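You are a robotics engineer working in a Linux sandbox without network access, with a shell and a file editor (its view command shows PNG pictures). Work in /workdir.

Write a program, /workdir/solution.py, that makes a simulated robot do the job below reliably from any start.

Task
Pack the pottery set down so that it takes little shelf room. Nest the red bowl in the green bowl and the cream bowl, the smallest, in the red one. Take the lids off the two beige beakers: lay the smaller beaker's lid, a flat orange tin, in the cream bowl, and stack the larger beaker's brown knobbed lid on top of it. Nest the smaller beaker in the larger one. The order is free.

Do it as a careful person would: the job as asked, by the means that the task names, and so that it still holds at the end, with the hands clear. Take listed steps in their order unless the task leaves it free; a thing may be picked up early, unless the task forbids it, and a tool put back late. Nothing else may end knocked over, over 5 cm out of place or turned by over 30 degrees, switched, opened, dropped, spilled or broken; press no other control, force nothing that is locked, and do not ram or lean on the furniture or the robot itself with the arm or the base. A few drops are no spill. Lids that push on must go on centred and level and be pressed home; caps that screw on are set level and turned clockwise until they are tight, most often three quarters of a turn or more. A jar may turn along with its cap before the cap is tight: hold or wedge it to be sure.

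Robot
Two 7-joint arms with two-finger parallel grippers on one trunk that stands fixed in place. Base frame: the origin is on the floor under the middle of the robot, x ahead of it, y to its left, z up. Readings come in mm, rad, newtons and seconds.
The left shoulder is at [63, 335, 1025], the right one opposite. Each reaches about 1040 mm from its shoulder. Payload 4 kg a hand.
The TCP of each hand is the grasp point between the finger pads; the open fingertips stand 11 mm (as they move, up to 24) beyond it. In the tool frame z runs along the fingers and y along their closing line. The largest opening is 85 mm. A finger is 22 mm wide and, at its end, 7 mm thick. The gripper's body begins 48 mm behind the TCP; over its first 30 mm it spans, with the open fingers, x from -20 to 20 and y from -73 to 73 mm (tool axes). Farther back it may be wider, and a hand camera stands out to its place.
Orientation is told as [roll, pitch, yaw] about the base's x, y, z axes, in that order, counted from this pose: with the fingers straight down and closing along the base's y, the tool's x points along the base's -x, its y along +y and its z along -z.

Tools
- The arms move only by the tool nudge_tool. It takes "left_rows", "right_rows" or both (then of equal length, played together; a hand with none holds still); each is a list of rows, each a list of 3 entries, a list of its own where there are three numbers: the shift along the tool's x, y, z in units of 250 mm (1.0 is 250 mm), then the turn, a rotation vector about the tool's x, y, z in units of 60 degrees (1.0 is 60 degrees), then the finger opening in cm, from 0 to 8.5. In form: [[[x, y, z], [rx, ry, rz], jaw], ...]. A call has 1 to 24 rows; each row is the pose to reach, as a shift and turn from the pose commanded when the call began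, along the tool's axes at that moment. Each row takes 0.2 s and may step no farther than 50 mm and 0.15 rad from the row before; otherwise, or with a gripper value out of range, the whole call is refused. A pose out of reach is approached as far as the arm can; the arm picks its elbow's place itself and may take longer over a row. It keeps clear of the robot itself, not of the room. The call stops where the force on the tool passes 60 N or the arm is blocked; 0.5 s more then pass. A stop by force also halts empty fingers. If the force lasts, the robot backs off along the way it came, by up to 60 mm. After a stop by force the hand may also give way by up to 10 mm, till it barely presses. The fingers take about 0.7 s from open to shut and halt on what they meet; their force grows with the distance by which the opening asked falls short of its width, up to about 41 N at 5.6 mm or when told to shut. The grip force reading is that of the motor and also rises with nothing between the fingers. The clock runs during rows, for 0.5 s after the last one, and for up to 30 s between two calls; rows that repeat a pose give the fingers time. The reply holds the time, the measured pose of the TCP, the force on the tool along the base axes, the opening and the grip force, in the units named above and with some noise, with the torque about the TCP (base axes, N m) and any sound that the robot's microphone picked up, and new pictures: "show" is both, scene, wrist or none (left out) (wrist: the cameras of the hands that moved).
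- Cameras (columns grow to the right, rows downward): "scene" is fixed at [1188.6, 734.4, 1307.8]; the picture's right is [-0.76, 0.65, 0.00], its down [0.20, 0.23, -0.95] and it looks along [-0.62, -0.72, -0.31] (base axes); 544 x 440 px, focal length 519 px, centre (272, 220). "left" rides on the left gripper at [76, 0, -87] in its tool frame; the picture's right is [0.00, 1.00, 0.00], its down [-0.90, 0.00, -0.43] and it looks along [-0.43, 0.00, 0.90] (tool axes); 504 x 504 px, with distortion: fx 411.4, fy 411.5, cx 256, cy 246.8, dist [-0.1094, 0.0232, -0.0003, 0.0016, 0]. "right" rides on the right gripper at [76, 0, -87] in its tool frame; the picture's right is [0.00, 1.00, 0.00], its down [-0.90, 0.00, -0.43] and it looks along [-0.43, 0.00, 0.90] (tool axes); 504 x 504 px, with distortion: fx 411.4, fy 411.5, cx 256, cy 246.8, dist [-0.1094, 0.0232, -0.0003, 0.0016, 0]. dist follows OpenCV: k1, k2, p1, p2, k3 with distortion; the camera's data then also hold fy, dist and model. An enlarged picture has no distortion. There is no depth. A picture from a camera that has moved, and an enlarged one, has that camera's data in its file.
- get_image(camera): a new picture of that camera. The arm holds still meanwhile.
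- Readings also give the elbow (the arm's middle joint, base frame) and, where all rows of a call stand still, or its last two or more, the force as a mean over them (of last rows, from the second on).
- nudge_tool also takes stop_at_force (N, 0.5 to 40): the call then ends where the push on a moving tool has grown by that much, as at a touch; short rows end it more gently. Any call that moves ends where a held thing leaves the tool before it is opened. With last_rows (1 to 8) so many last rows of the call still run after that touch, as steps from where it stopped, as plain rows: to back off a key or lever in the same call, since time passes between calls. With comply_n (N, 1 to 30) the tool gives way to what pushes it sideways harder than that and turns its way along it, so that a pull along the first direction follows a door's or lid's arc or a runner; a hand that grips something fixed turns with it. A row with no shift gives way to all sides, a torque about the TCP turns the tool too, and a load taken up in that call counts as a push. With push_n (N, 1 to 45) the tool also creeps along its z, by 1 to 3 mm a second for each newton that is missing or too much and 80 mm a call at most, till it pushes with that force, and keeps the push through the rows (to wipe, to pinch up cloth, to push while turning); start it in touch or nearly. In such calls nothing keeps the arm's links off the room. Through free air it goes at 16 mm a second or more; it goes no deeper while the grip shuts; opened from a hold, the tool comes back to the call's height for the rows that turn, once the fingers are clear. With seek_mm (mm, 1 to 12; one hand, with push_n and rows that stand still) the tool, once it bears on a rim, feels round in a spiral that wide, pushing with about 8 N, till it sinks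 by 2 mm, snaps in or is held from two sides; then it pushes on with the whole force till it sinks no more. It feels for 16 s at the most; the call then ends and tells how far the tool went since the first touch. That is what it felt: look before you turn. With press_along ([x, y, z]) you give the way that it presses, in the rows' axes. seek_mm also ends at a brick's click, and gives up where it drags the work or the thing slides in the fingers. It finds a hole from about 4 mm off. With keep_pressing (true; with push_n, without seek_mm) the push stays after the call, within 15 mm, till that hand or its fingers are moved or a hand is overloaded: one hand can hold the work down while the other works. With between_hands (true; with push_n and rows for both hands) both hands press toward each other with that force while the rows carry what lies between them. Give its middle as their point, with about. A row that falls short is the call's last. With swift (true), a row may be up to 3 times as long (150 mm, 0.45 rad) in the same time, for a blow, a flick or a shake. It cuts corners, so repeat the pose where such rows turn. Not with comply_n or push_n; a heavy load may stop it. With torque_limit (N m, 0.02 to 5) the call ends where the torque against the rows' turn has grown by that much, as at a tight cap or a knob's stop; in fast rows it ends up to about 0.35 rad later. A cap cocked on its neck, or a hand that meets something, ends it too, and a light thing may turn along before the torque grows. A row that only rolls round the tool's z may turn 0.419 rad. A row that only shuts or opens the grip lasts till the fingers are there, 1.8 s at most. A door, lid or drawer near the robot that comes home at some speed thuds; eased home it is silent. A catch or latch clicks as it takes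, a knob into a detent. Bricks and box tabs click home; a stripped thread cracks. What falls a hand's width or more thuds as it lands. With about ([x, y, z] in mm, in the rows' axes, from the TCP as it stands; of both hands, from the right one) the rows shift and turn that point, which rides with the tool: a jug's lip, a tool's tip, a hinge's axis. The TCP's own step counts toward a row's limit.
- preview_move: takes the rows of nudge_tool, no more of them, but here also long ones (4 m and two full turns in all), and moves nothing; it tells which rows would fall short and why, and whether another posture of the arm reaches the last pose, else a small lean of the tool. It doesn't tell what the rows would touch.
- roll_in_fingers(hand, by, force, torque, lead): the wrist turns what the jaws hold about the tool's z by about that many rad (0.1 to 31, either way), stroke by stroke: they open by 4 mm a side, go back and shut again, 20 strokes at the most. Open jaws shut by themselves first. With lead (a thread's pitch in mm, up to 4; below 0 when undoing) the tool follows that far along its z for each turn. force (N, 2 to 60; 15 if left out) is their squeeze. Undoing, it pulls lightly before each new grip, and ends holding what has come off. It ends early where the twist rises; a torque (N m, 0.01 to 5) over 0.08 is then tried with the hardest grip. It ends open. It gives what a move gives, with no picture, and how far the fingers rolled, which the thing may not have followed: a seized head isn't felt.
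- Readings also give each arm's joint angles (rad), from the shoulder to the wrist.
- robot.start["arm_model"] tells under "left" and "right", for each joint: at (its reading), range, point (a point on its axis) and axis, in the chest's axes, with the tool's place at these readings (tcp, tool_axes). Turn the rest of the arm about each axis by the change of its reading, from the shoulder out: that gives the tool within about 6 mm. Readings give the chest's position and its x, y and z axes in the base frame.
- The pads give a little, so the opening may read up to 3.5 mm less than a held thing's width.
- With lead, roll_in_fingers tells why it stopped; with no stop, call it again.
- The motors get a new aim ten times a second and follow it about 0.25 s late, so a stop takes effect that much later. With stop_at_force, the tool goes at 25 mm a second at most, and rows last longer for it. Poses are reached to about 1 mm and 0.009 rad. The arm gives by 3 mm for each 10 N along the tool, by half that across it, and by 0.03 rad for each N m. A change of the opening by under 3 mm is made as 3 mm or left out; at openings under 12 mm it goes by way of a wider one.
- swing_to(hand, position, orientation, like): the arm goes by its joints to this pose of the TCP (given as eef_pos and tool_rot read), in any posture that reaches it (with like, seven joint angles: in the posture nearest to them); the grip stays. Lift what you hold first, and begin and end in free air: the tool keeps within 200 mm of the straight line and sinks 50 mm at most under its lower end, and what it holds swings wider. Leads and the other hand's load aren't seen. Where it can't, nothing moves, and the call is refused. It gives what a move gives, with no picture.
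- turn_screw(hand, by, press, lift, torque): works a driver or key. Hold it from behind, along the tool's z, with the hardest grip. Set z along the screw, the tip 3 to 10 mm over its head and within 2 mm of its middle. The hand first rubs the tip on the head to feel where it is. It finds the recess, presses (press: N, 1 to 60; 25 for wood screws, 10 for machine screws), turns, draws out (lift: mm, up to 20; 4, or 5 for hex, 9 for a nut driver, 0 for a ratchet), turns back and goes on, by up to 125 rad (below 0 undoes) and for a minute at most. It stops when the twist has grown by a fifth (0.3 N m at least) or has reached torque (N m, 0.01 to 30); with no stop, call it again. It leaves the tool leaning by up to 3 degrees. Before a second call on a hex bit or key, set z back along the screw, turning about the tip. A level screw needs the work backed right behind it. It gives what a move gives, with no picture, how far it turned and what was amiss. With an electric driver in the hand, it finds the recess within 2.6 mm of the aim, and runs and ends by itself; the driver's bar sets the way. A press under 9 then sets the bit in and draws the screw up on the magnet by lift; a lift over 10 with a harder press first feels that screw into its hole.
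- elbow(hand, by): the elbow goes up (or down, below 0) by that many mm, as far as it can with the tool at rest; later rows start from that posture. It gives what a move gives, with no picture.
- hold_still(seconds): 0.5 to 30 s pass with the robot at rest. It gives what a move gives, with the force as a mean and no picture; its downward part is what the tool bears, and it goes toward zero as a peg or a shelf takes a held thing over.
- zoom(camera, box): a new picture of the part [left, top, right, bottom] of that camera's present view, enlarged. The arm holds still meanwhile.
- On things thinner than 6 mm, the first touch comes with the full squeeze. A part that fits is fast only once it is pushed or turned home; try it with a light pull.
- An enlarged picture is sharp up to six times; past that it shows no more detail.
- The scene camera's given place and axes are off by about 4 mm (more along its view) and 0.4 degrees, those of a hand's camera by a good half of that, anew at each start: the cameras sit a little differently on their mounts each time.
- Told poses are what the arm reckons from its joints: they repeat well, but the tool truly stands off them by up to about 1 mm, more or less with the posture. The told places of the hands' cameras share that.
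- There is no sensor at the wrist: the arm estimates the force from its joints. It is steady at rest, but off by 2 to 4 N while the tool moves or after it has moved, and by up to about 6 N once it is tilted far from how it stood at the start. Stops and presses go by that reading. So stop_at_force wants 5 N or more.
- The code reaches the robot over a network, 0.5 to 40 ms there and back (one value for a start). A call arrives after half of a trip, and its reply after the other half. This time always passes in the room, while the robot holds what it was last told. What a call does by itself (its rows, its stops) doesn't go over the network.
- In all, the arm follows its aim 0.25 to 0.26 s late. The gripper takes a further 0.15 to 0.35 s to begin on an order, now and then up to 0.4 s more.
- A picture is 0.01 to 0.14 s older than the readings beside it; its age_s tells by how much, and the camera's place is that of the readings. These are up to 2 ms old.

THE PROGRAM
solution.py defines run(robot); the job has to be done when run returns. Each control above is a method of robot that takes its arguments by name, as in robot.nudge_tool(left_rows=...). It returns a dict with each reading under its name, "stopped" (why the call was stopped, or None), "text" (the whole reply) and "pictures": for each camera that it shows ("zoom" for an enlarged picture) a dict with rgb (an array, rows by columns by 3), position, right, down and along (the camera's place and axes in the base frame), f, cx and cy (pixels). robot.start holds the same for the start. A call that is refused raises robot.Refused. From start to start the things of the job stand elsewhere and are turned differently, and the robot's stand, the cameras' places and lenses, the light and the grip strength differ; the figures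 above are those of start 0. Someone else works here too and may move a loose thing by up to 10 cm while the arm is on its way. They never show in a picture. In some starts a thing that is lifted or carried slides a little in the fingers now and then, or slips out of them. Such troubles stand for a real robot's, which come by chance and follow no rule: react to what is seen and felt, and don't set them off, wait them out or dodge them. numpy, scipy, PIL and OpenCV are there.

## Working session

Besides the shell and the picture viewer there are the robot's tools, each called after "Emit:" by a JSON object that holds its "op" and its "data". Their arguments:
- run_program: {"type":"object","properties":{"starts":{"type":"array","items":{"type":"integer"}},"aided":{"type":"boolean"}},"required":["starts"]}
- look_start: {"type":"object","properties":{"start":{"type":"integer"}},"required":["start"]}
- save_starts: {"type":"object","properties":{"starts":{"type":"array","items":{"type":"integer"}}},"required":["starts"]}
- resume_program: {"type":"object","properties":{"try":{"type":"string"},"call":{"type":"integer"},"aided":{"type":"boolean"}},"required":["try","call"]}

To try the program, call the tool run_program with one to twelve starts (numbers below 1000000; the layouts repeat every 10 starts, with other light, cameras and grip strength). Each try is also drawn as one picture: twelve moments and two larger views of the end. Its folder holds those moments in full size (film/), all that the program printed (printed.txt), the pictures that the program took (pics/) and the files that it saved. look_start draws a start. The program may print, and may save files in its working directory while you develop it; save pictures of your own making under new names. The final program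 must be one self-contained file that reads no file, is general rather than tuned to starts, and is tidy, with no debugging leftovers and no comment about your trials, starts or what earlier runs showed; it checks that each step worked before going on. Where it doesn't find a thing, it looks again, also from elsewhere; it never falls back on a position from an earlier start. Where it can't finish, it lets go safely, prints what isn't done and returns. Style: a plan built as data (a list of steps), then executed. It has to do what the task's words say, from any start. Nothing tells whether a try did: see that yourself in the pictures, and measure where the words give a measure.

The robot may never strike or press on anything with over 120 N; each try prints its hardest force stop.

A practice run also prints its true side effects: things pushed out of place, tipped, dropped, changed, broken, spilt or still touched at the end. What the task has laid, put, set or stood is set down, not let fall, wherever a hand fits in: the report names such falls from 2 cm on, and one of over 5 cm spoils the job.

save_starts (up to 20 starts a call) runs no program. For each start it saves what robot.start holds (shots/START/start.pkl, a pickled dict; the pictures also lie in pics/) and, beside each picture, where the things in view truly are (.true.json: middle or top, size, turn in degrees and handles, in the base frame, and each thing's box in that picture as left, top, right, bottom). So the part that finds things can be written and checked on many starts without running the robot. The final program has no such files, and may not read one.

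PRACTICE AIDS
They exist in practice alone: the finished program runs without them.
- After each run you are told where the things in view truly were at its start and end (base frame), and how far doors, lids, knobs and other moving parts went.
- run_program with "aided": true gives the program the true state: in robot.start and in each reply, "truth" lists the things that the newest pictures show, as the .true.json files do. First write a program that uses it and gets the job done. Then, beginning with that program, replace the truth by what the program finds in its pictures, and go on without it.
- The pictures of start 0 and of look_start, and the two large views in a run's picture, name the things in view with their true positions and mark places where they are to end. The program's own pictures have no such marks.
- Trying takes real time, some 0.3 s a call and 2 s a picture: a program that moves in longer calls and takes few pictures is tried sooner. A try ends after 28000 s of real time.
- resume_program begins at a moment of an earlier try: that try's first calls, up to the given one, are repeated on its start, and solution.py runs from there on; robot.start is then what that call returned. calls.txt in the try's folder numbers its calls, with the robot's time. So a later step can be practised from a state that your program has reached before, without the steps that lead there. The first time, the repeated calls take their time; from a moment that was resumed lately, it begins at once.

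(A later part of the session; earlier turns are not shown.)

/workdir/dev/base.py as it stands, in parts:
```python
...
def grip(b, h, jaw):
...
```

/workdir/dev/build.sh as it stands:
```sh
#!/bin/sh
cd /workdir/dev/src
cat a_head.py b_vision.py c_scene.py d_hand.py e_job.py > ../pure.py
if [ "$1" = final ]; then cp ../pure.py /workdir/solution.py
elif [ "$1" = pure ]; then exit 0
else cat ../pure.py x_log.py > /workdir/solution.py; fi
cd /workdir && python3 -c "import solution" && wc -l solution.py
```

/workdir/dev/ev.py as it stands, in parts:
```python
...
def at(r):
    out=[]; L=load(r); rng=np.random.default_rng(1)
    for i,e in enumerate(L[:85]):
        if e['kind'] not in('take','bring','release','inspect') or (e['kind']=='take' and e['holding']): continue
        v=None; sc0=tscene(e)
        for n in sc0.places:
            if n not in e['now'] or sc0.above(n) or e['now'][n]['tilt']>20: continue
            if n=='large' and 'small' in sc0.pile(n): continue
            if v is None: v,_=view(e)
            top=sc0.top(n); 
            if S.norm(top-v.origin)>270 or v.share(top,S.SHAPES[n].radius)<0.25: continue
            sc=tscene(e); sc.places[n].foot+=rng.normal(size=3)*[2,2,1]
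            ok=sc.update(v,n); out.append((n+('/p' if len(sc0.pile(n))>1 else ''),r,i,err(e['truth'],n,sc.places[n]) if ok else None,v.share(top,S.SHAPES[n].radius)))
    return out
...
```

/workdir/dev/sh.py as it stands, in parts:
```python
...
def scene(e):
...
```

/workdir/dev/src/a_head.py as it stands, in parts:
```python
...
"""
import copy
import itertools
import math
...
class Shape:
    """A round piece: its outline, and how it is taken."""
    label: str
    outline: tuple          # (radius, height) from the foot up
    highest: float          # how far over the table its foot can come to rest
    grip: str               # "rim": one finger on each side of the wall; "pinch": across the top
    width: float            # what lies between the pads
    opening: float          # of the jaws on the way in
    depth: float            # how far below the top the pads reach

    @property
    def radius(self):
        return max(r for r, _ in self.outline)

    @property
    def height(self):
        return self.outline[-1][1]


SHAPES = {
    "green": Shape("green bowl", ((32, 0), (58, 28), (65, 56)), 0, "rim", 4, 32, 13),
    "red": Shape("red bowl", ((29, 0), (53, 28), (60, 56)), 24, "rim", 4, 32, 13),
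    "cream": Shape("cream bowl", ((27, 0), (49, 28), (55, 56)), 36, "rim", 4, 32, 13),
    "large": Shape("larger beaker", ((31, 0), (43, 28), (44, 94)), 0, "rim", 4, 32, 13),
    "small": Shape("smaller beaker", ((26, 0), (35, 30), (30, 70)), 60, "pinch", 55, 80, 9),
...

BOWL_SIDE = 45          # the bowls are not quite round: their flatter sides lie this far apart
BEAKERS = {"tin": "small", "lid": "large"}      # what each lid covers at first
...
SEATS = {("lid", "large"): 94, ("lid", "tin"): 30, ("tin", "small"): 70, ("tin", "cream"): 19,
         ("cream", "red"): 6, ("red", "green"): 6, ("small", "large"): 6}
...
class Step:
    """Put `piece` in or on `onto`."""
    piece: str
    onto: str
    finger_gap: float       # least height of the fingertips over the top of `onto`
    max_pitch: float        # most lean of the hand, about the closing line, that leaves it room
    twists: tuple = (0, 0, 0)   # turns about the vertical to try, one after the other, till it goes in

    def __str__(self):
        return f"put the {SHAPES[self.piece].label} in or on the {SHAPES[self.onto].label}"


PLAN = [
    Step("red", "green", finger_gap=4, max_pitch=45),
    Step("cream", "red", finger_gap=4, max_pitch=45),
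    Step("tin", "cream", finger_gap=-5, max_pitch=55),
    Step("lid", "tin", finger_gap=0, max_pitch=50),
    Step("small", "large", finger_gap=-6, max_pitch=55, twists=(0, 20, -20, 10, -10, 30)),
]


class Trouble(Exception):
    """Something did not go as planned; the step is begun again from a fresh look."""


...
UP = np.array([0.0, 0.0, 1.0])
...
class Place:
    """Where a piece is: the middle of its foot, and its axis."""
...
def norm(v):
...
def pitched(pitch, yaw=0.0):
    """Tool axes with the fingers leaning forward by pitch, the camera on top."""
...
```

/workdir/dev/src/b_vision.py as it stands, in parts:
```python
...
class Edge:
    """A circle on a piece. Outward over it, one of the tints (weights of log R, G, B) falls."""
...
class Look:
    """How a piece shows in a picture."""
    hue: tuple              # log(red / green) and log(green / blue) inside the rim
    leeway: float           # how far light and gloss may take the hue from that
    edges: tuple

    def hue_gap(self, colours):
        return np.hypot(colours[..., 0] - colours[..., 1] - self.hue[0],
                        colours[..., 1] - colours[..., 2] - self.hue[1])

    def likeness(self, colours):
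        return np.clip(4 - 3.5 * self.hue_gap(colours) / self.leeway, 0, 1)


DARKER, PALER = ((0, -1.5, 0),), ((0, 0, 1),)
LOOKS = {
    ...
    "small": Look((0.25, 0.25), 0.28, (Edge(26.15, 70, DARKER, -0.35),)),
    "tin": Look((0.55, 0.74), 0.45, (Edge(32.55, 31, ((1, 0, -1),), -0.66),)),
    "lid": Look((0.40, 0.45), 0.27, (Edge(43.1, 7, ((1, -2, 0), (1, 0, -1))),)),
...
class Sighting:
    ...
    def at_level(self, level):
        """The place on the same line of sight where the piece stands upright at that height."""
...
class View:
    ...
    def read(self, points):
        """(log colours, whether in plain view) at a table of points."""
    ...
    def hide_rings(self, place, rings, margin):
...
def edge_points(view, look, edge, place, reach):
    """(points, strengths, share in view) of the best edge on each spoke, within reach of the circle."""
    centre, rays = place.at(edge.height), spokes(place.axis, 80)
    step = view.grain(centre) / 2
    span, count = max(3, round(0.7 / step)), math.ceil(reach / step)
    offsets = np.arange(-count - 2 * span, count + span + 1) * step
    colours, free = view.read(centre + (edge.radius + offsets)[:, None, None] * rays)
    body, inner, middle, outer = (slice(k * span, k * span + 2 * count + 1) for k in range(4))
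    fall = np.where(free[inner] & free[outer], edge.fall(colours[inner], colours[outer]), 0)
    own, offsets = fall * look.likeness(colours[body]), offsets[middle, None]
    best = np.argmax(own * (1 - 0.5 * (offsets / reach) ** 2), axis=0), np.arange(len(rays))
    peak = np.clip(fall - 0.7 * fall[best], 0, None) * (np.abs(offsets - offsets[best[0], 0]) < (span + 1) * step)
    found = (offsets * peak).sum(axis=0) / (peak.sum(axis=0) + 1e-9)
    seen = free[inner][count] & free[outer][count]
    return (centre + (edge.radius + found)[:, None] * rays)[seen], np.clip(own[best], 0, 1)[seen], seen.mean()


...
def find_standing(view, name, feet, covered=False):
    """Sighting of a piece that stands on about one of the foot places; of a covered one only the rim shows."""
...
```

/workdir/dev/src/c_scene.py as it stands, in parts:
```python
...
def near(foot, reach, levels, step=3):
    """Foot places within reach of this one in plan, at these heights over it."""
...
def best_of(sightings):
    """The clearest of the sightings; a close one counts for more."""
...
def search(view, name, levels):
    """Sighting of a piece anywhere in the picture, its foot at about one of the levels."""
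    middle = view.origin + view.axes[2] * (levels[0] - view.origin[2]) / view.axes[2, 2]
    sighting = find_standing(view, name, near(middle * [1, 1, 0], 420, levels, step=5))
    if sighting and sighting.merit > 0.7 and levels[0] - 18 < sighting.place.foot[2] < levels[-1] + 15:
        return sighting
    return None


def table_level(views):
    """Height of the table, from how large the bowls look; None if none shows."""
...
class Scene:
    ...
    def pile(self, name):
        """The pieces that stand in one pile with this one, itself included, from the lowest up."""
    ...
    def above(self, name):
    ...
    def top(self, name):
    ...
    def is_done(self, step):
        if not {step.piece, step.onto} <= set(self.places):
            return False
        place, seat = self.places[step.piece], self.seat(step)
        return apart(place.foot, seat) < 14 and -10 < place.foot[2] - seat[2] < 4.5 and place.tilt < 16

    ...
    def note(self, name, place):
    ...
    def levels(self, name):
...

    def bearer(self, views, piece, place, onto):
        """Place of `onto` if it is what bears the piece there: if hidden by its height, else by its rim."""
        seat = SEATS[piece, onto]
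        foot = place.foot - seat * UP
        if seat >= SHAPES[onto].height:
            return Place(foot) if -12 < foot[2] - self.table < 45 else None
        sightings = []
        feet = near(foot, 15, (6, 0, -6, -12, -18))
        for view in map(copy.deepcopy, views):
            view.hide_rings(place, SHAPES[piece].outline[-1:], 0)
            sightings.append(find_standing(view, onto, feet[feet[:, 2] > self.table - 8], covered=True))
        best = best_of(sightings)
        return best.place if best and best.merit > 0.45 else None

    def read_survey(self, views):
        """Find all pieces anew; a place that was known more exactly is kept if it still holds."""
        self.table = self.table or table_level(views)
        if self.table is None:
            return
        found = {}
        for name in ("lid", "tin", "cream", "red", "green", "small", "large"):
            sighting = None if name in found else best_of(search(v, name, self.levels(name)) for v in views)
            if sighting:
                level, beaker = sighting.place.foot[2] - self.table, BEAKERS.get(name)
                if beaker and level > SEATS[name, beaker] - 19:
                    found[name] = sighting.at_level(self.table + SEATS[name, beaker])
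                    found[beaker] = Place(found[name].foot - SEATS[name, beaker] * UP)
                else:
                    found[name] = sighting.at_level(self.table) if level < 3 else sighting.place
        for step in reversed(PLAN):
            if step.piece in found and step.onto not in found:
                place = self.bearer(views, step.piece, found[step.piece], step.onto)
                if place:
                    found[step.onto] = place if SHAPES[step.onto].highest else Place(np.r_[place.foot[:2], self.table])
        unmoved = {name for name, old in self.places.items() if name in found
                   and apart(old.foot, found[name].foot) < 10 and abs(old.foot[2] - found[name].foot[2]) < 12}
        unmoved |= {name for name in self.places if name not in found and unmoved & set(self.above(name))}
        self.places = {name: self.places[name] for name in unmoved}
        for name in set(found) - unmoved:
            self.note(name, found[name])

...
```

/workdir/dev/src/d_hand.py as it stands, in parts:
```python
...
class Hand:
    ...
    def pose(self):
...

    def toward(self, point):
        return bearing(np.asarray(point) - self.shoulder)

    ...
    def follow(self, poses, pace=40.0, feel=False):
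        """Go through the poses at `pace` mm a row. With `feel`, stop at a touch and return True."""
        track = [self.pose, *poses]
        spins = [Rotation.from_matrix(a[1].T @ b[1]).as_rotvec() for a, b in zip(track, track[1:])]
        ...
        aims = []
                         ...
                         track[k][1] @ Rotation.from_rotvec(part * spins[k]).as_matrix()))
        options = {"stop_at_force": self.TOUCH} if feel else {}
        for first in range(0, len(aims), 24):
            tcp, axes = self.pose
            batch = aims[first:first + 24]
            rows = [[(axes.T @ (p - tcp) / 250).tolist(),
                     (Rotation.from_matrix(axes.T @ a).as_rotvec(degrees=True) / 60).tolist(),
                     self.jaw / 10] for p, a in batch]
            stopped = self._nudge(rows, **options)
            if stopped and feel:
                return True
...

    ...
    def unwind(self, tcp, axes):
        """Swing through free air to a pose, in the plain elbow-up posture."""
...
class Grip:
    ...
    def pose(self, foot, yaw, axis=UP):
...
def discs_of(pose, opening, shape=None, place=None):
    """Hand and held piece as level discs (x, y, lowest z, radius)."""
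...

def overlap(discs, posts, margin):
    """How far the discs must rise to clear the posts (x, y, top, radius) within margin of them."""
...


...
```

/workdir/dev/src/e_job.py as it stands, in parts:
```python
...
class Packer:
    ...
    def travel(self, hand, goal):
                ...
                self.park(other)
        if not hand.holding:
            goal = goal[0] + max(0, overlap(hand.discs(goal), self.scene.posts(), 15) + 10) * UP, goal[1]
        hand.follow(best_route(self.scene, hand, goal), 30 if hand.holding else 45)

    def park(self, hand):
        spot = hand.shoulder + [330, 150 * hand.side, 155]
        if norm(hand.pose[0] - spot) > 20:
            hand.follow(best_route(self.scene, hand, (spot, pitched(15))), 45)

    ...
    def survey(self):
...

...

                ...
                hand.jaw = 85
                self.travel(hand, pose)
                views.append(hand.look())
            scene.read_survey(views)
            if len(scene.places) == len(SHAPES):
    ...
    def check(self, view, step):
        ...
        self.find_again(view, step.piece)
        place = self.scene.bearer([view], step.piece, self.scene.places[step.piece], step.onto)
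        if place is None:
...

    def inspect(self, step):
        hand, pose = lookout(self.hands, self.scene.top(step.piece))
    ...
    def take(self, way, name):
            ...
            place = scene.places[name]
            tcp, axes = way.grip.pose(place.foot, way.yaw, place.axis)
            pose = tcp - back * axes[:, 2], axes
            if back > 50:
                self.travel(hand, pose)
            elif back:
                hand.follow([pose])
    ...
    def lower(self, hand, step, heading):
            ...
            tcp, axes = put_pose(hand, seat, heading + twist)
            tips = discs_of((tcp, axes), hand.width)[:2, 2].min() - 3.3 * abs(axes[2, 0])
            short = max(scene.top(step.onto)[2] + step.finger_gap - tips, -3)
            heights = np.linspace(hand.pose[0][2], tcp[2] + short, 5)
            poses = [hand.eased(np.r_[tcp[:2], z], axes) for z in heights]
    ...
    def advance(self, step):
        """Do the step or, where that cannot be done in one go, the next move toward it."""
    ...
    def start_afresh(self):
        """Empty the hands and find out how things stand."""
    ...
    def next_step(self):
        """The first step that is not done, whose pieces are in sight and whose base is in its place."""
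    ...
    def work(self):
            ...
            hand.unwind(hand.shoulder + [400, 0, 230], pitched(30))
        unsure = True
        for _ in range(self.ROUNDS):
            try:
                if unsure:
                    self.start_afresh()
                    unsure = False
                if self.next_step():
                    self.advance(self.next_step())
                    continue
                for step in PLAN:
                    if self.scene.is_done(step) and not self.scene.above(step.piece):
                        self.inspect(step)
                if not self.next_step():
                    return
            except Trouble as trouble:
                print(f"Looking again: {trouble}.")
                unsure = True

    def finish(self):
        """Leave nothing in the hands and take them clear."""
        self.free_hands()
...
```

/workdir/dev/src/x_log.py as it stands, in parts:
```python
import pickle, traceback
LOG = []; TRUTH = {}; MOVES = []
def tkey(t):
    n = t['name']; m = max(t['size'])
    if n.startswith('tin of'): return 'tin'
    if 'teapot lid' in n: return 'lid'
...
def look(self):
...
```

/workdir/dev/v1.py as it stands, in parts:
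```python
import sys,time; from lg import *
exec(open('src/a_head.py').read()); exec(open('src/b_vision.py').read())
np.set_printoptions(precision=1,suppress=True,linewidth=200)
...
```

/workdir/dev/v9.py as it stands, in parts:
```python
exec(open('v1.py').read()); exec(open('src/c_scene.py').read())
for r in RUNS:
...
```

```bash
cd /workdir/dev; sed -i 's/S.norm(top-v.origin)>270/S.norm(top-v.origin)>330/' ev.py; sed -i "s/if e\['kind'\] not in('take','bring','release','inspect') or (e\['kind'\]=='take' and e\['holding'\]): continue/if e['kind'] not in('take','bring','release','inspect') or (e['kind']=='take' and e['holding']) or (e['kind']=='bring' and L[i+1]['kind']=='lower'): continue/" ev.py; python3 ev.py at 015 017; python3 ev.py held 015 017
python3 - <<'E'
p='src/b_vision.py'; s=open(p).read()
s=s.replace('own, offsets = fall * look.likeness(colours[body]), offsets[middle, None]','own, offsets = 1.5 * np.tanh(fall / 1.5) * look.likeness(colours[body]), offsets[middle, None]')
open(p,'w').write(s)
E
./build.sh pure; echo; python3 ev.py at 015 017; python3 ev.py held 015 017
```

```text
cream    n 57 lost 0 mean [ 0.4 -0.1  0.2] rms [0.7 0.7 0.7] bad 0:
cream/p  n 71 lost 1 mean [0.3 0.1 0.3] rms [0.8 1.  0.8] bad 1: 015/0#28
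green    n 20 lost 0 mean [-0.1  0.   0.3] rms [0.7 1.1 0.4] bad 0:
large    n 23 lost 0 mean [ 0.1 -0.1 -0.2] rms [0.7 1.  0.7] bad 0:
lid      n 9 lost 0 mean [-0.3  0.1  0.8] rms [0.7 0.5 1.2] bad 0:
lid/p    n 158 lost 4 mean [ 0.  -0.3  0.8] rms [0.8 1.1 2.1] bad 10: 015/0#12 015/8#25 015/9#50 017/10#43 017/11#63(2,1,11) 017/14#44(1,-0,9) 017/14#47(1,-0,5)
red      n 62 lost 0 mean [0.  0.1 0.2] rms [0.6 0.9 0.6] bad 0:
red/p    n 61 lost 0 mean [-0.2  0.1  0.6] rms [0.9 1.1 1. ] bad 0:
small    n 91 lost 4 mean [-0.2 -0.4  0.2] rms [0.8 0.8 1. ] bad 4: 015/0#51 017/11#42 017/11#50 017/19#30
small/p  n 39 lost 0 mean [ 0.2 -0.2 -1.1] rms [0.7 1.  2.1] bad 1: 015/0#68(-2,-1,-4)
tin/p    n 113 lost 4 mean [ 0.1 -0.1  0.1] rms [0.9 0.8 1.1] bad 4: 015/6#37 015/6#38 017/10#42 017/18#39
cream    n 88 lost 0 mean [0.2 0.1 0.5] rms [1.4 1.1 1.9] bad 4: 015/0#21(-5,-0,8) 015/0#22(-4,3,8) 015/0#23(-4,2,8) 015/0#24(-4,3,7)
lid      n 88 lost 0 mean [-0.2 -0.3  0.7] rms [0.5 0.8 1. ] bad 0:
red      n 87 lost 0 mean [ 0.7  0.6 -0. ] rms [2.  1.6 1.2] bad 2: 015/9#10(-5,-3,3) 017/19#10(-4,-1,4)
small    n 86 lost 0 mean [ 0.3 -0.4 -0.5] rms [0.6 0.7 1.8] bad 1: 015/0#64(2,-1,-10)
tin      n 72 lost 0 mean [ 0.3 -0.2 -0.2] rms [0.5 0.6 0.7] bad 0:

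cream    n 57 lost 0 mean [ 0.4 -0.1  0.2] rms [0.7 0.7 0.7] bad 0:
cream/p  n 71 lost 0 mean [0.2 0.2 0.3] rms [0.9 1.  0.8] bad 1: 015/0#28(-4,3,-1)
green    n 20 lost 0 mean [-0.1  0.   0.3] rms [0.7 1.1 0.4] bad 0:
large    n 23 lost 0 mean [ 0.1 -0.1 -0.2] rms [0.7 1.  0.7] bad 0:
lid      n 9 lost 0 mean [-0.3  0.1  0.8] rms [0.7 0.5 1.3] bad 0:
lid/p    n 158 lost 3 mean [-0.  -0.3  0.7] rms [0.8 1.1 1.7] bad 6: 015/0#12 015/8#25 015/9#50 017/14#47(1,-0,5) 017/14#60(1,-1,10) 017/14#68(1,-2,9)
red      n 62 lost 0 mean [0.  0.1 0.2] rms [0.6 0.9 0.6] bad 0:
red/p    n 61 lost 0 mean [-0.2  0.1  0.6] rms [0.9 1.1 1. ] bad 0:
small    n 91 lost 4 mean [-0.2 -0.4  0.2] rms [0.8 0.8 1. ] bad 4: 015/0#51 017/11#42 017/11#50 017/19#30
small/p  n 39 lost 0 mean [ 0.2 -0.2 -1.2] rms [0.7 1.  2.1] bad 1: 015/0#68(-2,-1,-4)
tin/p    n 113 lost 4 mean [ 0.1 -0.1  0.2] rms [0.9 0.8 1.1] bad 4: 015/6#37 015/6#38 017/10#42 017/18#39
cream    n 88 lost 0 mean [0.2 0.1 0.5] rms [1.4 1.1 1.9] bad 4: 015/0#21(-5,-0,8) 015/0#22(-4,3,8) 015/0#23(-4,2,8) 015/0#24(-4,3,7)
lid      n 88 lost 0 mean [-0.2 -0.3  0.7] rms [0.5 0.8 1. ] bad 0:
red      n 87 lost 0 mean [ 0.7  0.6 -0. ] rms [1.9 1.6 1.1] bad 1: 017/19#10(-4,-1,4)
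small    n 86 lost 0 mean [ 0.3 -0.4 -0.5] rms [0.6 0.7 1.8] bad 1: 015/0#64(2,-1,-10)
tin      n 72 lost 0 mean [ 0.3 -0.2 -0.2] rms [0.5 0.6 0.7] bad 0:
```

```bash
cd /workdir/dev; python3 - <<'E'
def sub(p,*pairs):
    s=open('src/'+p).read()
    for a,b in pairs:
        if isinstance(a,tuple):
            i=s.index(a[0]); j=s.index(a[1],i); s=s[:i]+b+s[j:]
        else:
            assert s.count(a)==1,(p,a,s.count(a)); s=s.replace(a,b)
    open('src/'+p,'w').write(s)
sub('a_head.py',
 ('''    twists: tuple = (0, 0, 0)   #''','''    slack: float            # how far over its seat the piece may seem to lie once it is there
    twists: tuple = (0, 0, 0)   #'''),
 (('PLAN = [','class Trouble'),'''PLAN = [
    Step("red", "green", finger_gap=4, max_pitch=45, slack=4.5),
    Step("cream", "red", finger_gap=4, max_pitch=45, slack=4.5),
    Step("tin", "cream", finger_gap=-5, max_pitch=55, slack=7),
    Step("lid", "tin", finger_gap=0, max_pitch=50, slack=13),
    Step("small", "large", finger_gap=-1, max_pitch=55, slack=9, twists=(0, 20, -20, 10, -10, 30)),
]


'''),
 ('BOWL_SIDE = 45 ','REACH = 1080            # from the middle of the robot; nothing farther off is a piece of the set\nBOWL_SIDE = 45 '))
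sub('b_vision.py',
 (('''    edges: tuple

    def hue_gap''','    def likeness'),'''    edges: tuple
    glare: tuple = ()       # further hues that it takes on where the red channel is saturated

    def hue_gap(self, colours):
        warm, yellow = colours[..., 0] - colours[..., 1], colours[..., 1] - colours[..., 2]
        gap = np.hypot(warm - self.hue[0], yellow - self.hue[1])
        for hue in self.glare:
            gap = np.where(colours[..., 0] > SATURATED, np.minimum(gap, np.hypot(warm - hue[0], yellow - hue[1])), gap)
        return gap

'''),
 ('DARKER, PALER =','SATURATED = math.log(235)\nDARKER, PALER ='),
 ('"tin": Look((0.55, 0.74), 0.45, (Edge(32.55, 31, ((1, 0, -1),), -0.66),)),','"tin": Look((0.55, 0.74), 0.45, (Edge(32.55, 31, ((1, 0, -1),), -0.66),), glare=((0.33, 0.54), (0.18, 0.42))),'))
sub('c_scene.py',
 ('''    sighting = find_standing(view, name, near(middle * [1, 1, 0], 420, levels, step=5))
''','''    feet = near(middle * [1, 1, 0], 420, levels, step=5)
    sighting = find_standing(view, name, feet[np.hypot(feet[:, 0], feet[:, 1]) < REACH])
'''),
 ('-10 < place.foot[2] - seat[2] < 4.5','-10 < place.foot[2] - seat[2] < step.slack'),
 (('    def bearer(','        unmoved = {'),'''    def bearer(self, views, piece, place, onto):
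        """Where in plan `onto` is if it bears the piece there: if hidden by its height, else by its rim."""
        seat = SEATS[piece, onto]
        foot = place.foot - seat * UP
        if seat >= SHAPES[onto].height:
            return foot[:2] if -19 < foot[2] - self.table < SHAPES[onto].lift + 15 else None
        sightings = []
        feet = near(foot, 15, (6, 0, -6, -12, -18))
        for view in map(copy.deepcopy, views):
            view.hide_rings(place, SHAPES[piece].outline[-1:], 0)
            sightings.append(find_standing(view, onto, feet[feet[:, 2] > self.table - 8], covered=True))
        best = best_of(sightings)
        return best.place.foot[:2] if best and best.merit > 0.45 else None

    def find_all(self, views):
        """{name: place}, each pile from its top down. A covered piece is taken to sit in its seat."""
        found, bearers = {}, {}
        for name in ("lid", "tin", "cream", "red", "green", "small", "large"):
            if name not in found:
                sighting = best_of(search(view, name, self.levels(name)) for view in views)
                if sighting is None:
                    continue
                level = sighting.place.foot[2] - self.table
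                exact = SEATS[name, BEAKERS[name]] if name in BEAKERS else math.inf
                found[name] = (sighting.at_level(self.table + exact) if level > exact - 19 else
                               sighting.at_level(self.table) if level < 3 else sighting.place)
            for onto in [below for above, below in SEATS if above == name and below not in found]:
                spot = self.bearer(views, name, found[name], onto)
                if spot is not None:
                    found[onto], bearers[name] = Place(np.r_[spot, found[name].foot[2] - SEATS[name, onto]]), onto
                    break
        for name in reversed(bearers.values()):
            below = bearers.get(name)
            found[name].foot[2] = found[below].foot[2] + SEATS[name, below] if below else self.table
        return found

    def read_survey(self, views):
        """Find all pieces anew; a place that was known more exactly is kept if it still holds."""
        self.table = self.table or table_level(views)
        if self.table is None:
            return
        found = self.find_all(views)
'''))
s=open('src/c_scene.py').read()
s=s.replace("return foot[:2] if -19 < foot[2] - self.table < SHAPES[onto].lift + 15 else None","return foot[:2] if -19 < foot[2] - self.table < (15 if onto in BEAKERS.values() else 45) else None")
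open('src/c_scene.py','w').write(s)
sub('d_hand.py',
 ('''        options = {"stop_at_force": self.TOUCH} if feel else {}
''','''        options = {"stop_at_force": self.TOUCH} if feel else {}
        aims += aims[-1:] * int(pace // 20)         # time to come to rest
'''),
 (('            if stopped and feel:','        return False'),'''            tcp, axes = self.pose
            short, twist = norm(tcp - batch[-1][0]), Rotation.from_matrix(axes.T @ batch[-1][1]).magnitude()
            if feel and (stopped or 4 < short < 15):
                return True
            if stopped or short > 10 or twist > 0.06:
                raise Trouble(f"the {self.name} hand did not get there ({stopped or 'out of reach'})")
'''),
 ('''    def toward(self, point):''','''    @property
    def is_wound(self):
        """Whether the upper arm has rolled far from the plain posture."""
        return abs(self.reading[self.name + "_joint angles"][2]) > 1.0

    def toward(self, point):'''),
 ('''def overlap(discs''','''def lowest_tip(pose, opening):
    """Height of the lowest corner of the fingers."""
    return discs_of(pose, opening)[:2, 2].min() - 3.3 * abs(pose[1][2, 0])


def overlap(discs'''))
sub('e_job.py',
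 ('''        if not hand.holding:
            goal = goal[0]''','''        if not hand.holding:
            if hand.is_wound and hand.pose[0][2] > hand.shoulder[2] + 140:
                hand.unwind(*hand.pose)
            goal = goal[0]'''),
 ('[330, 150 * hand.side, 155]','[380, 150 * hand.side, 155]'),
 ('(spot, pitched(15))','(spot, pitched(5))'),
 ('''                self.travel(hand, pose)
                views.append(hand.look())
''','''                with contextlib.suppress(Trouble):      # a view from short of the lookout serves too
                    self.travel(hand, pose)
                views.append(hand.look())
'''),
 (('        place = self.scene.bearer([view]','    def inspect'),'''        spot = self.scene.bearer([view], step.piece, self.scene.places[step.piece], step.onto)
        if spot is None:
            raise Trouble(f"the {SHAPES[step.onto].label} does not show under the {SHAPES[step.piece].label}")
        if SHAPES[step.onto].grip == "rim":
            self.scene.note(step.onto, Place(np.r_[spot, self.scene.places[step.onto].foot[2]]))

'''),
 ('''            tcp, axes = way.grip.pose(place.foot, way.yaw, place.axis)
''','''            tcp, axes = way.grip.pose(place.foot, way.yaw, place.axis)
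            if shape.grip == "rim" and scene.pile(name)[:-1]:       # keep clear of the rim below
                gap = lowest_tip((tcp, axes), shape.width) - scene.top(scene.pile(name)[-2])[2]
                tcp = tcp + np.clip(3 - gap, 0, 6) * UP
'''),
 ('''            tips = discs_of((tcp, axes), hand.width)[:2, 2].min() - 3.3 * abs(axes[2, 0])
            short = max(scene.top(step.onto)[2] + step.finger_gap - tips, -3)
''','''            short = max(scene.top(step.onto)[2] + step.finger_gap - lowest_tip((tcp, axes), hand.width), -3)
'''),
 (('        unsure = True\n        for _ in','    def finish'),'''        unsure = True
        for _ in range(self.ROUNDS):
            try:
                if unsure:
                    self.start_afresh()
                if self.next_step():
                    unsure = False
                    self.advance(self.next_step())
                    continue
                for step in PLAN:
                    if self.scene.is_done(step) and not self.scene.above(step.piece):
                        self.inspect(step)
                if all(map(self.scene.is_done, PLAN)) or (unsure and not self.next_step()):
                    return
                unsure = not self.next_step()
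            except Trouble as trouble:
                print(f"Looking again: {trouble}.")
                unsure = True

'''))
sub('a_head.py',('import copy\n','import contextlib\nimport copy\n'))
s=open('src/x_log.py').read()
s=s.replace("LOG = []; TRUTH = {}; MOVES = []","""LOG = []; TRUTH = {}; MOVES = []
import io, builtins
OUT = io.StringIO()
def print(*a, **k): builtins.print(*a, **k, file=OUT)""")
s+='''    text = OUT.getvalue(); open('all.txt', 'w').write(text)
    builtins.print(text if len(text) < 900 else text[:600] + ' ... ' + text[-250:])
'''
open('src/x_log.py','w').write(s)
E
./build.sh; tail -8 src/x_log.py; time python3 ev.py survey 015 017
```

```text
1412 solution.py
_run = run
def run(robot):
    try: _run(robot)
    except Exception: print(traceback.format_exc()[-500:])
    pickle.dump(LOG, open('log.pkl', 'wb')); pickle.dump(MOVES, open('moves.pkl', 'wb'))

    text = OUT.getvalue(); open('all.txt', 'w').write(text)
    builtins.print(text if len(text) < 900 else text[:600] + ' ... ' + text[-250:])
cream    n 28 lost 0 mean [ 0.6 -0.3  1.1] rms [1.5 1.3 1.8] bad 0:
green    n 28 lost 0 mean [-0.6  0.1  0.5] rms [1.9 1.4 1.1] bad 0:
large    n 27 lost 0 mean [-3.9 14.9  0.3] rms [20.5 74.7  1.2] bad 1: 017/13#44(-106,388,1)
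lid      n 28 lost 0 mean [-0.2  0.1  1.6] rms [1.3 3.1 6.7] bad 1: 017/13#44(-4,-14,34)
red      n 28 lost 0 mean [ 0.1 -0.2  0.5] rms [1.4 1.3 1.3] bad 0:
small    n 28 lost 0 mean [ 0.7 -0.2  0.3] rms [3.1 1.4 1.2] bad 1: 017/10#46(14,2,1)
tin      n 28 lost 1 mean [ 0.2 -0.   0.1] rms [1.5 1.6 1.2] bad 1: 017/13#44
real	1m55.743s
user	3m3.755s
sys	0m19.547s
```

```bash
cd /workdir/dev; cat > ed.py <<'E'
def sub(p,*pairs):
    s=open('/workdir/dev/src/'+p).read()
    for a,b in pairs:
        if isinstance(a,tuple):
            i=s.index(a[0]); j=s.index(a[1],i); s=s[:i]+b+s[j:]
        else:
            assert s.count(a)==1,(p,a,s.count(a)); s=s.replace(a,b)
    open('/workdir/dev/src/'+p,'w').write(s)
E
python3 - <<'E'
from ed import sub
sub('c_scene.py',
 (('                level = sighting.place.foot[2] - self.table\n                exact','            for onto in [below'),'''                found[name] = self.resting_place(views, name, sighting)
'''),
 ('    def find_all(','''    def resting_place(self, views, name, sighting):
        """Where on its line of sight a piece stands; from afar its size tells the height only roughly."""
        level = sighting.place.foot[2] - self.table
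        if name == "lid" and level > 35:
            packed = sighting.at_level(self.table + sum(SEATS[step.piece, step.onto] for step in PLAN[:4]))
            if self.bearer(views, "tin", Place(packed.foot - SEATS["lid", "tin"] * UP), "cream") is not None:
                return packed
        if name in BEAKERS and level > SEATS[name, BEAKERS[name]] - 19:
            return sighting.at_level(self.table + SEATS[name, BEAKERS[name]])
        return sighting.at_level(self.table) if level < 3 else sighting.place

    def find_all('''))
E
./build.sh; time python3 ev.py survey 017
```

```text
1420 solution.py
cream    n 16 lost 0 mean [0.5 0.1 1.6] rms [1.4 1.1 2.3] bad 0:
green    n 16 lost 0 mean [-0.3  0.4  0.7] rms [2.  1.6 1.1] bad 0:
large    n 15 lost 0 mean [0.3 0.5 0.4] rms [0.7 2.2 1.2] bad 0:
lid      n 16 lost 0 mean [0.3 0.6 0.5] rms [0.7 2.1 1.4] bad 0:
red      n 16 lost 0 mean [0.1 0.3 0.6] rms [1.6 1.  1.3] bad 0:
small    n 16 lost 0 mean [1.1 0.4 0.4] rms [3.9 1.4 1.2] bad 1: 017/10#46(14,2,1)
tin      n 16 lost 0 mean [0.2 0.5 0.1] rms [1.4 1.4 1.3] bad 0:
real	1m3.559s
user	1m44.263s
sys	0m11.836s
```

Emit:
{"op": "run_program", "data": {"starts": [10,15,92,52,55,32,69,96,71,47,81,80], "aided": true}}

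```text
start 10: the program ran to its end; ended at 190 s after 139 calls; force stops 0; side effects: none; picture: runs/022_start10/film.png
truly, at the start (base frame, mm): stoneware bowl middle [641.0, 11.0, 878.0], turned 156.0 degrees; stoneware bowl middle [809.0, -210.0, 878.0], turned -13.0 degrees; stoneware bowl middle [689.0, 364.0, 878.0], turned 147.0 degrees; tin of encaustic wax middle [846.0, -31.0, 935.0], turned 38.0 degrees; teapot lid middle [656.0, -272.0, 964.0], turned -64.0 degrees; bisque beaker middle [846.0, -31.0, 885.0], turned 38.0 degrees; bisque beaker middle [656.0, -272.0, 897.0], turned -64.0 degrees
truly, at the end (base frame, mm): stoneware bowl middle [804.0, -212.0, 884.0], turned 68.0 degrees; stoneware bowl middle [804.0, -212.0, 878.0], turned -18.0 degrees; stoneware bowl middle [804.0, -212.0, 890.0], turned 118.0 degrees; tin of encaustic wax middle [804.0, -212.0, 895.0], turned 16.0 degrees; teapot lid middle [804.0, -212.0, 930.0], turned -61.0 degrees; bisque beaker middle [654.0, -273.0, 892.0], turned 1.0 degrees; bisque beaker middle [654.0, -273.0, 897.0], turned -66.0 degrees
red:r0  #11 check red -1,1,11 done False
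red:r5 cream:l45 tin:r35 lid:r20 small:r35 The set is packed.

start 15: the program ran to its end; ended at 176 s after 125 calls; force stops 0; side effects: none; picture: runs/022_start15/film.png
truly, at the start (base frame, mm): stoneware bowl middle [777.0, 125.0, 878.0], turned -15.0 degrees; stoneware bowl middle [797.0, -77.0, 878.0], turned 18.0 degrees; stoneware bowl middle [724.0, 441.0, 878.0], turned 61.0 degrees; tin of encaustic wax middle [950.0, 20.0, 935.0], turned -90.0 degrees; teapot lid middle [727.0, -297.0, 964.0], turned 163.0 degrees; bisque beaker middle [950.0, 20.0, 885.0], turned -90.0 degrees; bisque beaker middle [727.0, -297.0, 897.0], turned 163.0 degrees
truly, at the end (base frame, mm): stoneware bowl middle [797.0, -78.0, 884.0], turned -22.0 degrees; stoneware bowl middle [797.0, -78.0, 878.0], turned 19.0 degrees; stoneware bowl middle [797.0, -78.0, 890.0], turned -17.0 degrees; tin of encaustic wax middle [797.0, -78.0, 895.0], turned -97.0 degrees; teapot lid middle [799.0, -76.0, 930.0], turned 179.0 degrees; bisque beaker middle [725.0, -293.0, 892.0], turned -87.0 degrees; bisque beaker middle [725.0, -293.0, 897.0], turned 160.0 degrees
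red:r20 cream:l30 tin:l55 lid:r25 small:l50 The set is packed.

start 92: the program ran to its end; ended at 172 s after 128 calls; force stops 0; side effects: none; picture: runs/022_start92/film.png
truly, at the start (base frame, mm): stoneware bowl middle [656.0, 128.0, 878.0], turned 66.0 degrees; stoneware bowl middle [812.0, -158.0, 878.0], turned -6.0 degrees; stoneware bowl middle [625.0, 341.0, 878.0], turned 19.0 degrees; tin of encaustic wax middle [827.0, 78.0, 935.0], turned 121.0 degrees; teapot lid middle [798.0, -320.0, 964.0], turned -154.0 degrees; bisque beaker middle [827.0, 78.0, 885.0], turned 121.0 degrees; bisque beaker middle [798.0, -320.0, 897.0], turned -154.0 degrees
truly, at the end (base frame, mm): stoneware bowl middle [812.0, -158.0, 884.0], turned 43.0 degrees; stoneware bowl middle [812.0, -158.0, 878.0], turned -6.0 degrees; stoneware bowl middle [812.0, -158.0, 890.0], turned -47.0 degrees; tin of encaustic wax middle [812.0, -158.0, 895.0], turned 100.0 degrees; teapot lid middle [813.0, -157.0, 930.0], turned -147.0 degrees; bisque beaker middle [797.0, -321.0, 892.0], turned 137.0 degrees; bisque beaker middle [797.0, -320.0, 897.0], turned -153.0 degrees
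red:r0 cream:r30 tin:r40 lid:r20 small:r35 The set is packed.

start 52: the program ran to its end; ended at 169 s after 127 calls; force stops 0; side effects: none; picture: runs/022_start52/film.png
truly, at the start (base frame, mm): stoneware bowl middle [656.0, 128.0, 878.0], turned 66.0 degrees; stoneware bowl middle [812.0, -158.0, 878.0], turned -6.0 degrees; stoneware bowl middle [625.0, 341.0, 878.0], turned 19.0 degrees; tin of encaustic wax middle [827.0, 78.0, 935.0], turned 121.0 degrees; teapot lid middle [798.0, -320.0, 964.0], turned -154.0 degrees; bisque beaker middle [827.0, 78.0, 885.0], turned 121.0 degrees; bisque beaker middle [798.0, -320.0, 897.0], turned -154.0 degrees
truly, at the end (base frame, mm): stoneware bowl middle [812.0, -158.0, 884.0], turned 43.0 degrees; stoneware bowl middle [812.0, -158.0, 878.0], turned -6.0 degrees; stoneware bowl middle [812.0, -158.0, 890.0], turned -1.0 degrees; tin of encaustic wax middle [812.0, -158.0, 895.0], turned 105.0 degrees; teapot lid middle [812.0, -158.0, 930.0], turned -142.0 degrees; bisque beaker middle [796.0, -320.0, 892.0], turned 138.0 degrees; bisque beaker middle [796.0, -320.0, 897.0], turned -153.0 degrees
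red:r0 cream:r35 tin:r40 lid:r20 small:r40 The set is packed.

start 55: the program ran to its end; ended at 198 s after 143 calls; force stops 0; side effects: none; picture: runs/022_start55/film.png
truly, at the start (base frame, mm): stoneware bowl middle [777.0, 125.0, 878.0], turned -15.0 degrees; stoneware bowl middle [797.0, -77.0, 878.0], turned 18.0 degrees; stoneware bowl middle [724.0, 441.0, 878.0], turned 61.0 degrees; tin of encaustic wax middle [950.0, 20.0, 935.0], turned -90.0 degrees; teapot lid middle [727.0, -297.0, 964.0], turned 163.0 degrees; bisque beaker middle [950.0, 20.0, 885.0], turned -90.0 degrees; bisque beaker middle [727.0, -297.0, 897.0], turned 163.0 degrees
truly, at the end (base frame, mm): stoneware bowl middle [793.0, -75.0, 884.0], turned -22.0 degrees; stoneware bowl middle [793.0, -75.0, 878.0], turned 21.0 degrees; stoneware bowl middle [793.0, -74.0, 890.0], turned -22.0 degrees; tin of encaustic wax middle [794.0, -74.0, 895.0], turned -101.0 degrees; teapot lid middle [794.0, -73.0, 930.0], turned 179.0 degrees; bisque beaker middle [724.0, -296.0, 892.0], turned -88.0 degrees; bisque beaker middle [725.0, -296.0, 897.0], turned 160.0 degrees
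red:r20 cream:l30  #19 check cream 1,0,9 done False
cream:r0 tin:l55 lid:r20 small:l55 The set is packed.

start 32: the program ran to its end; ended at 174 s after 127 calls; force stops 0; side effects: none; picture: runs/022_start32/film.png
truly, at the start (base frame, mm): stoneware bowl middle [656.0, 128.0, 878.0], turned 66.0 degrees; stoneware bowl middle [812.0, -158.0, 878.0], turned -6.0 degrees; stoneware bowl middle [625.0, 341.0, 878.0], turned 19.0 degrees; tin of encaustic wax middle [827.0, 78.0, 935.0], turned 121.0 degrees; teapot lid middle [798.0, -320.0, 964.0], turned -154.0 degrees; bisque beaker middle [827.0, 78.0, 885.0], turned 121.0 degrees; bisque beaker middle [798.0, -320.0, 897.0], turned -154.0 degrees
truly, at the end (base frame, mm): stoneware bowl middle [812.0, -158.0, 884.0], turned 38.0 degrees; stoneware bowl middle [812.0, -158.0, 878.0], turned -6.0 degrees; stoneware bowl middle [812.0, -158.0, 890.0], turned -7.0 degrees; tin of encaustic wax middle [812.0, -158.0, 895.0], turned 93.0 degrees; teapot lid middle [810.0, -157.0, 930.0], turned -141.0 degrees; bisque beaker middle [795.0, -320.0, 892.0], turned 138.0 degrees; bisque beaker middle [796.0, -320.0, 897.0], turned -153.0 degrees
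red:r0 cream:r35 tin:r40 lid:r20 small:r40  #45 inspect lid d -2,1,8 tilt 1 err -2,2,8
 #45 check lid -1,1,11 done True
The set is packed.

start 69: the program ran to its end; ended at 177 s after 139 calls; force stops 0; side effects: none; picture: runs/022_start69/film.png
truly, at the start (base frame, mm): stoneware bowl middle [653.0, 132.0, 878.0], turned 26.0 degrees; stoneware bowl middle [765.0, -187.0, 878.0], turned 78.0 degrees; stoneware bowl middle [776.0, 336.0, 878.0], turned -122.0 degrees; tin of encaustic wax middle [850.0, -29.0, 935.0], turned 89.0 degrees; teapot lid middle [820.0, -371.0, 964.0], turned -140.0 degrees; bisque beaker middle [850.0, -29.0, 885.0], turned 89.0 degrees; bisque beaker middle [820.0, -371.0, 897.0], turned -140.0 degrees
truly, at the end (base frame, mm): stoneware bowl middle [765.0, -187.0, 884.0], turned 3.0 degrees; stoneware bowl middle [765.0, -187.0, 878.0], turned 92.0 degrees; stoneware bowl middle [765.0, -187.0, 890.0], turned -175.0 degrees; tin of encaustic wax middle [765.0, -187.0, 895.0], turned 84.0 degrees; teapot lid middle [766.0, -188.0, 930.0], turned -125.0 degrees; bisque beaker middle [820.0, -369.0, 892.0], turned 94.0 degrees; bisque beaker middle [820.0, -369.0, 897.0], turned -136.0 degrees
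red:r0  #11 check red 1,0,7 done False
red:r0 cream:l35 tin:r35 lid:r20 small:r35 The set is packed.

start 96: the program ran to its end; ended at 204 s after 144 calls; force stops 0; side effects: none; picture: runs/022_start96/film.png
truly, at the start (base frame, mm): stoneware bowl middle [715.0, 110.0, 878.0], turned 2.0 degrees; stoneware bowl middle [832.0, -76.0, 878.0], turned 81.0 degrees; stoneware bowl middle [836.0, 282.0, 878.0], turned -179.0 degrees; tin of encaustic wax middle [881.0, 73.0, 935.0], turned 100.0 degrees; teapot lid middle [683.0, -234.0, 964.0], turned -4.0 degrees; bisque beaker middle [881.0, 73.0, 885.0], turned 100.0 degrees; bisque beaker middle [683.0, -234.0, 897.0], turned -4.0 degrees
truly, at the end (base frame, mm): stoneware bowl middle [831.0, -77.0, 884.0], turned -7.0 degrees; stoneware bowl middle [831.0, -77.0, 878.0], turned 80.0 degrees; stoneware bowl middle [832.0, -77.0, 890.0], turned 174.0 degrees; tin of encaustic wax middle [831.0, -77.0, 895.0], turned 92.0 degrees; teapot lid middle [832.0, -77.0, 930.0], turned 5.0 degrees; bisque beaker middle [682.0, -231.0, 891.0], turned 54.0 degrees; bisque beaker middle [682.0, -230.0, 897.0], turned -1.0 degrees
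red:r15  #5 take red d -6,-54,0 tilt 1 err 0,0,0
Looking again: the red bowl has moved.
red:r15 cream:l35 tin:l40 lid:r30 small:l35 The set is packed.

start 71: the program ran to its end; ended at 630 s after 327 calls; force stops 0; side effects: none; picture: runs/022_start71/film.png
truly, at the start (base frame, mm): stoneware bowl middle [678.0, 171.0, 878.0], turned -109.0 degrees; stoneware bowl middle [799.0, -67.0, 878.0], turned 66.0 degrees; stoneware bowl middle [787.0, 482.0, 878.0], turned 137.0 degrees; tin of encaustic wax middle [861.0, 103.0, 935.0], turned -103.0 degrees; teapot lid middle [805.0, -236.0, 964.0], turned -94.0 degrees; bisque beaker middle [861.0, 103.0, 885.0], turned -103.0 degrees; bisque beaker middle [805.0, -236.0, 897.0], turned -94.0 degrees
truly, at the end (base frame, mm): stoneware bowl middle [799.0, -67.0, 884.0], turned -116.0 degrees; stoneware bowl middle [799.0, -67.0, 878.0], turned 65.0 degrees; stoneware bowl middle [787.0, 482.0, 878.0], turned 137.0 degrees; tin of encaustic wax middle [861.0, 103.0, 935.0], turned -103.0 degrees; teapot lid middle [805.0, -236.0, 964.0], turned -94.0 degrees; bisque beaker middle [861.0, 103.0, 885.0], turned -103.0 degrees; bisque beaker middle [805.0, -236.0, 897.0], turned -94.0 degrees
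red:r0 cream:l25  #12 take cream NOT FOUND
Looking again: the cream bowl is not where it was.
cream:l25  #17 take cream NOT FOUND
Looking again: the cream bowl is not where it was.
cream:l25  #22 take cream NOT FOUND
Looking again: the cream bowl is not where it was.
cream:l25  #27 take cream NOT FOUND
Looking again: the cream bowl is not where it was.
cream:l25  #32 take cream NOT FOUND
Looking again: the cream bowl is not where it was.
cream:l25  #38 take cream NOT FOUND
Looking again: the cream bowl is not where it was.
cream:l25  #43 take cream NOT FOUND
Looking again: the cream bowl is no ... OT FOUND
Looking again: the cream bowl is not where it was.
Not done: put the cream bowl in or on the red bowl; put the orange tin in or on the cream bowl; put the brown lid in or on the orange tin; put the smaller beaker in or on the larger beaker.

start 47: the program ran to its end; ended at 171 s after 119 calls; force stops 0; side effects: none; picture: runs/022_start47/film.png
truly, at the start (base frame, mm): stoneware bowl middle [785.0, 176.0, 878.0], turned 132.0 degrees; stoneware bowl middle [694.0, -32.0, 878.0], turned 159.0 degrees; stoneware bowl middle [805.0, 525.0, 878.0], turned 69.0 degrees; tin of encaustic wax middle [895.0, -20.0, 935.0], turned 19.0 degrees; teapot lid middle [678.0, -212.0, 964.0], turned -91.0 degrees; bisque beaker middle [895.0, -20.0, 885.0], turned 19.0 degrees; bisque beaker middle [678.0, -212.0, 897.0], turned -91.0 degrees
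truly, at the end (base frame, mm): stoneware bowl middle [694.0, -33.0, 884.0], turned 121.0 degrees; stoneware bowl middle [694.0, -33.0, 878.0], turned 162.0 degrees; stoneware bowl middle [694.0, -33.0, 890.0], turned 27.0 degrees; tin of encaustic wax middle [694.0, -33.0, 896.0], turned 8.0 degrees; teapot lid middle [694.0, -33.0, 931.0], turned -77.0 degrees; bisque beaker middle [677.0, -210.0, 892.0], turned 17.0 degrees; bisque beaker middle [677.0, -211.0, 897.0], turned -93.0 degrees
red:l0 cream:l0 tin:l45 lid:r10 small:r40 The set is packed.

start 81: the program ran to its end; ended at 172 s after 125 calls; force stops 0; side effects: none; picture: runs/022_start81/film.png
truly, at the start (base frame, mm): stoneware bowl middle [678.0, 171.0, 878.0], turned -109.0 degrees; stoneware bowl middle [799.0, -67.0, 878.0], turned 66.0 degrees; stoneware bowl middle [787.0, 482.0, 878.0], turned 137.0 degrees; tin of encaustic wax middle [861.0, 103.0, 935.0], turned -103.0 degrees; teapot lid middle [805.0, -236.0, 964.0], turned -94.0 degrees; bisque beaker middle [861.0, 103.0, 885.0], turned -103.0 degrees; bisque beaker middle [805.0, -236.0, 897.0], turned -94.0 degrees
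truly, at the end (base frame, mm): stoneware bowl middle [799.0, -67.0, 884.0], turned -114.0 degrees; stoneware bowl middle [799.0, -67.0, 878.0], turned 65.0 degrees; stoneware bowl middle [799.0, -67.0, 890.0], turned 106.0 degrees; tin of encaustic wax middle [799.0, -67.0, 895.0], turned -111.0 degrees; teapot lid middle [798.0, -66.0, 930.0], turned -81.0 degrees; bisque beaker middle [803.0, -234.0, 891.0], turned -104.0 degrees; bisque beaker middle [803.0, -234.0, 897.0], turned -93.0 degrees
red:r0 cream:l25 tin:l30 lid:r25 small:r45 The set is packed.

start 80: the program ran to its end; ended at 190 s after 139 calls; force stops 0; side effects: none; picture: runs/022_start80/film.png
truly, at the start (base frame, mm): stoneware bowl middle [641.0, 11.0, 878.0], turned 156.0 degrees; stoneware bowl middle [809.0, -210.0, 878.0], turned -13.0 degrees; stoneware bowl middle [689.0, 364.0, 878.0], turned 147.0 degrees; tin of encaustic wax middle [846.0, -31.0, 935.0], turned 38.0 degrees; teapot lid middle [656.0, -272.0, 964.0], turned -64.0 degrees; bisque beaker middle [846.0, -31.0, 885.0], turned 38.0 degrees; bisque beaker middle [656.0, -272.0, 897.0], turned -64.0 degrees
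truly, at the end (base frame, mm): stoneware bowl middle [805.0, -213.0, 884.0], turned 71.0 degrees; stoneware bowl middle [805.0, -213.0, 878.0], turned -17.0 degrees; stoneware bowl middle [805.0, -212.0, 890.0], turned 120.0 degrees; tin of encaustic wax middle [805.0, -212.0, 895.0], turned 18.0 degrees; teapot lid middle [805.0, -211.0, 930.0], turned -61.0 degrees; bisque beaker middle [655.0, -274.0, 892.0], turned 2.0 degrees; bisque beaker middle [655.0, -273.0, 897.0], turned -66.0 degrees
red:r0  #11 check red -1,1,10 done False
red:r5 cream:l45 tin:r35 lid:r20 small:r30  #46 held small d 2,-2,-7 tilt 1 err 1,0,-7 w 55.4
The set is packed.
```

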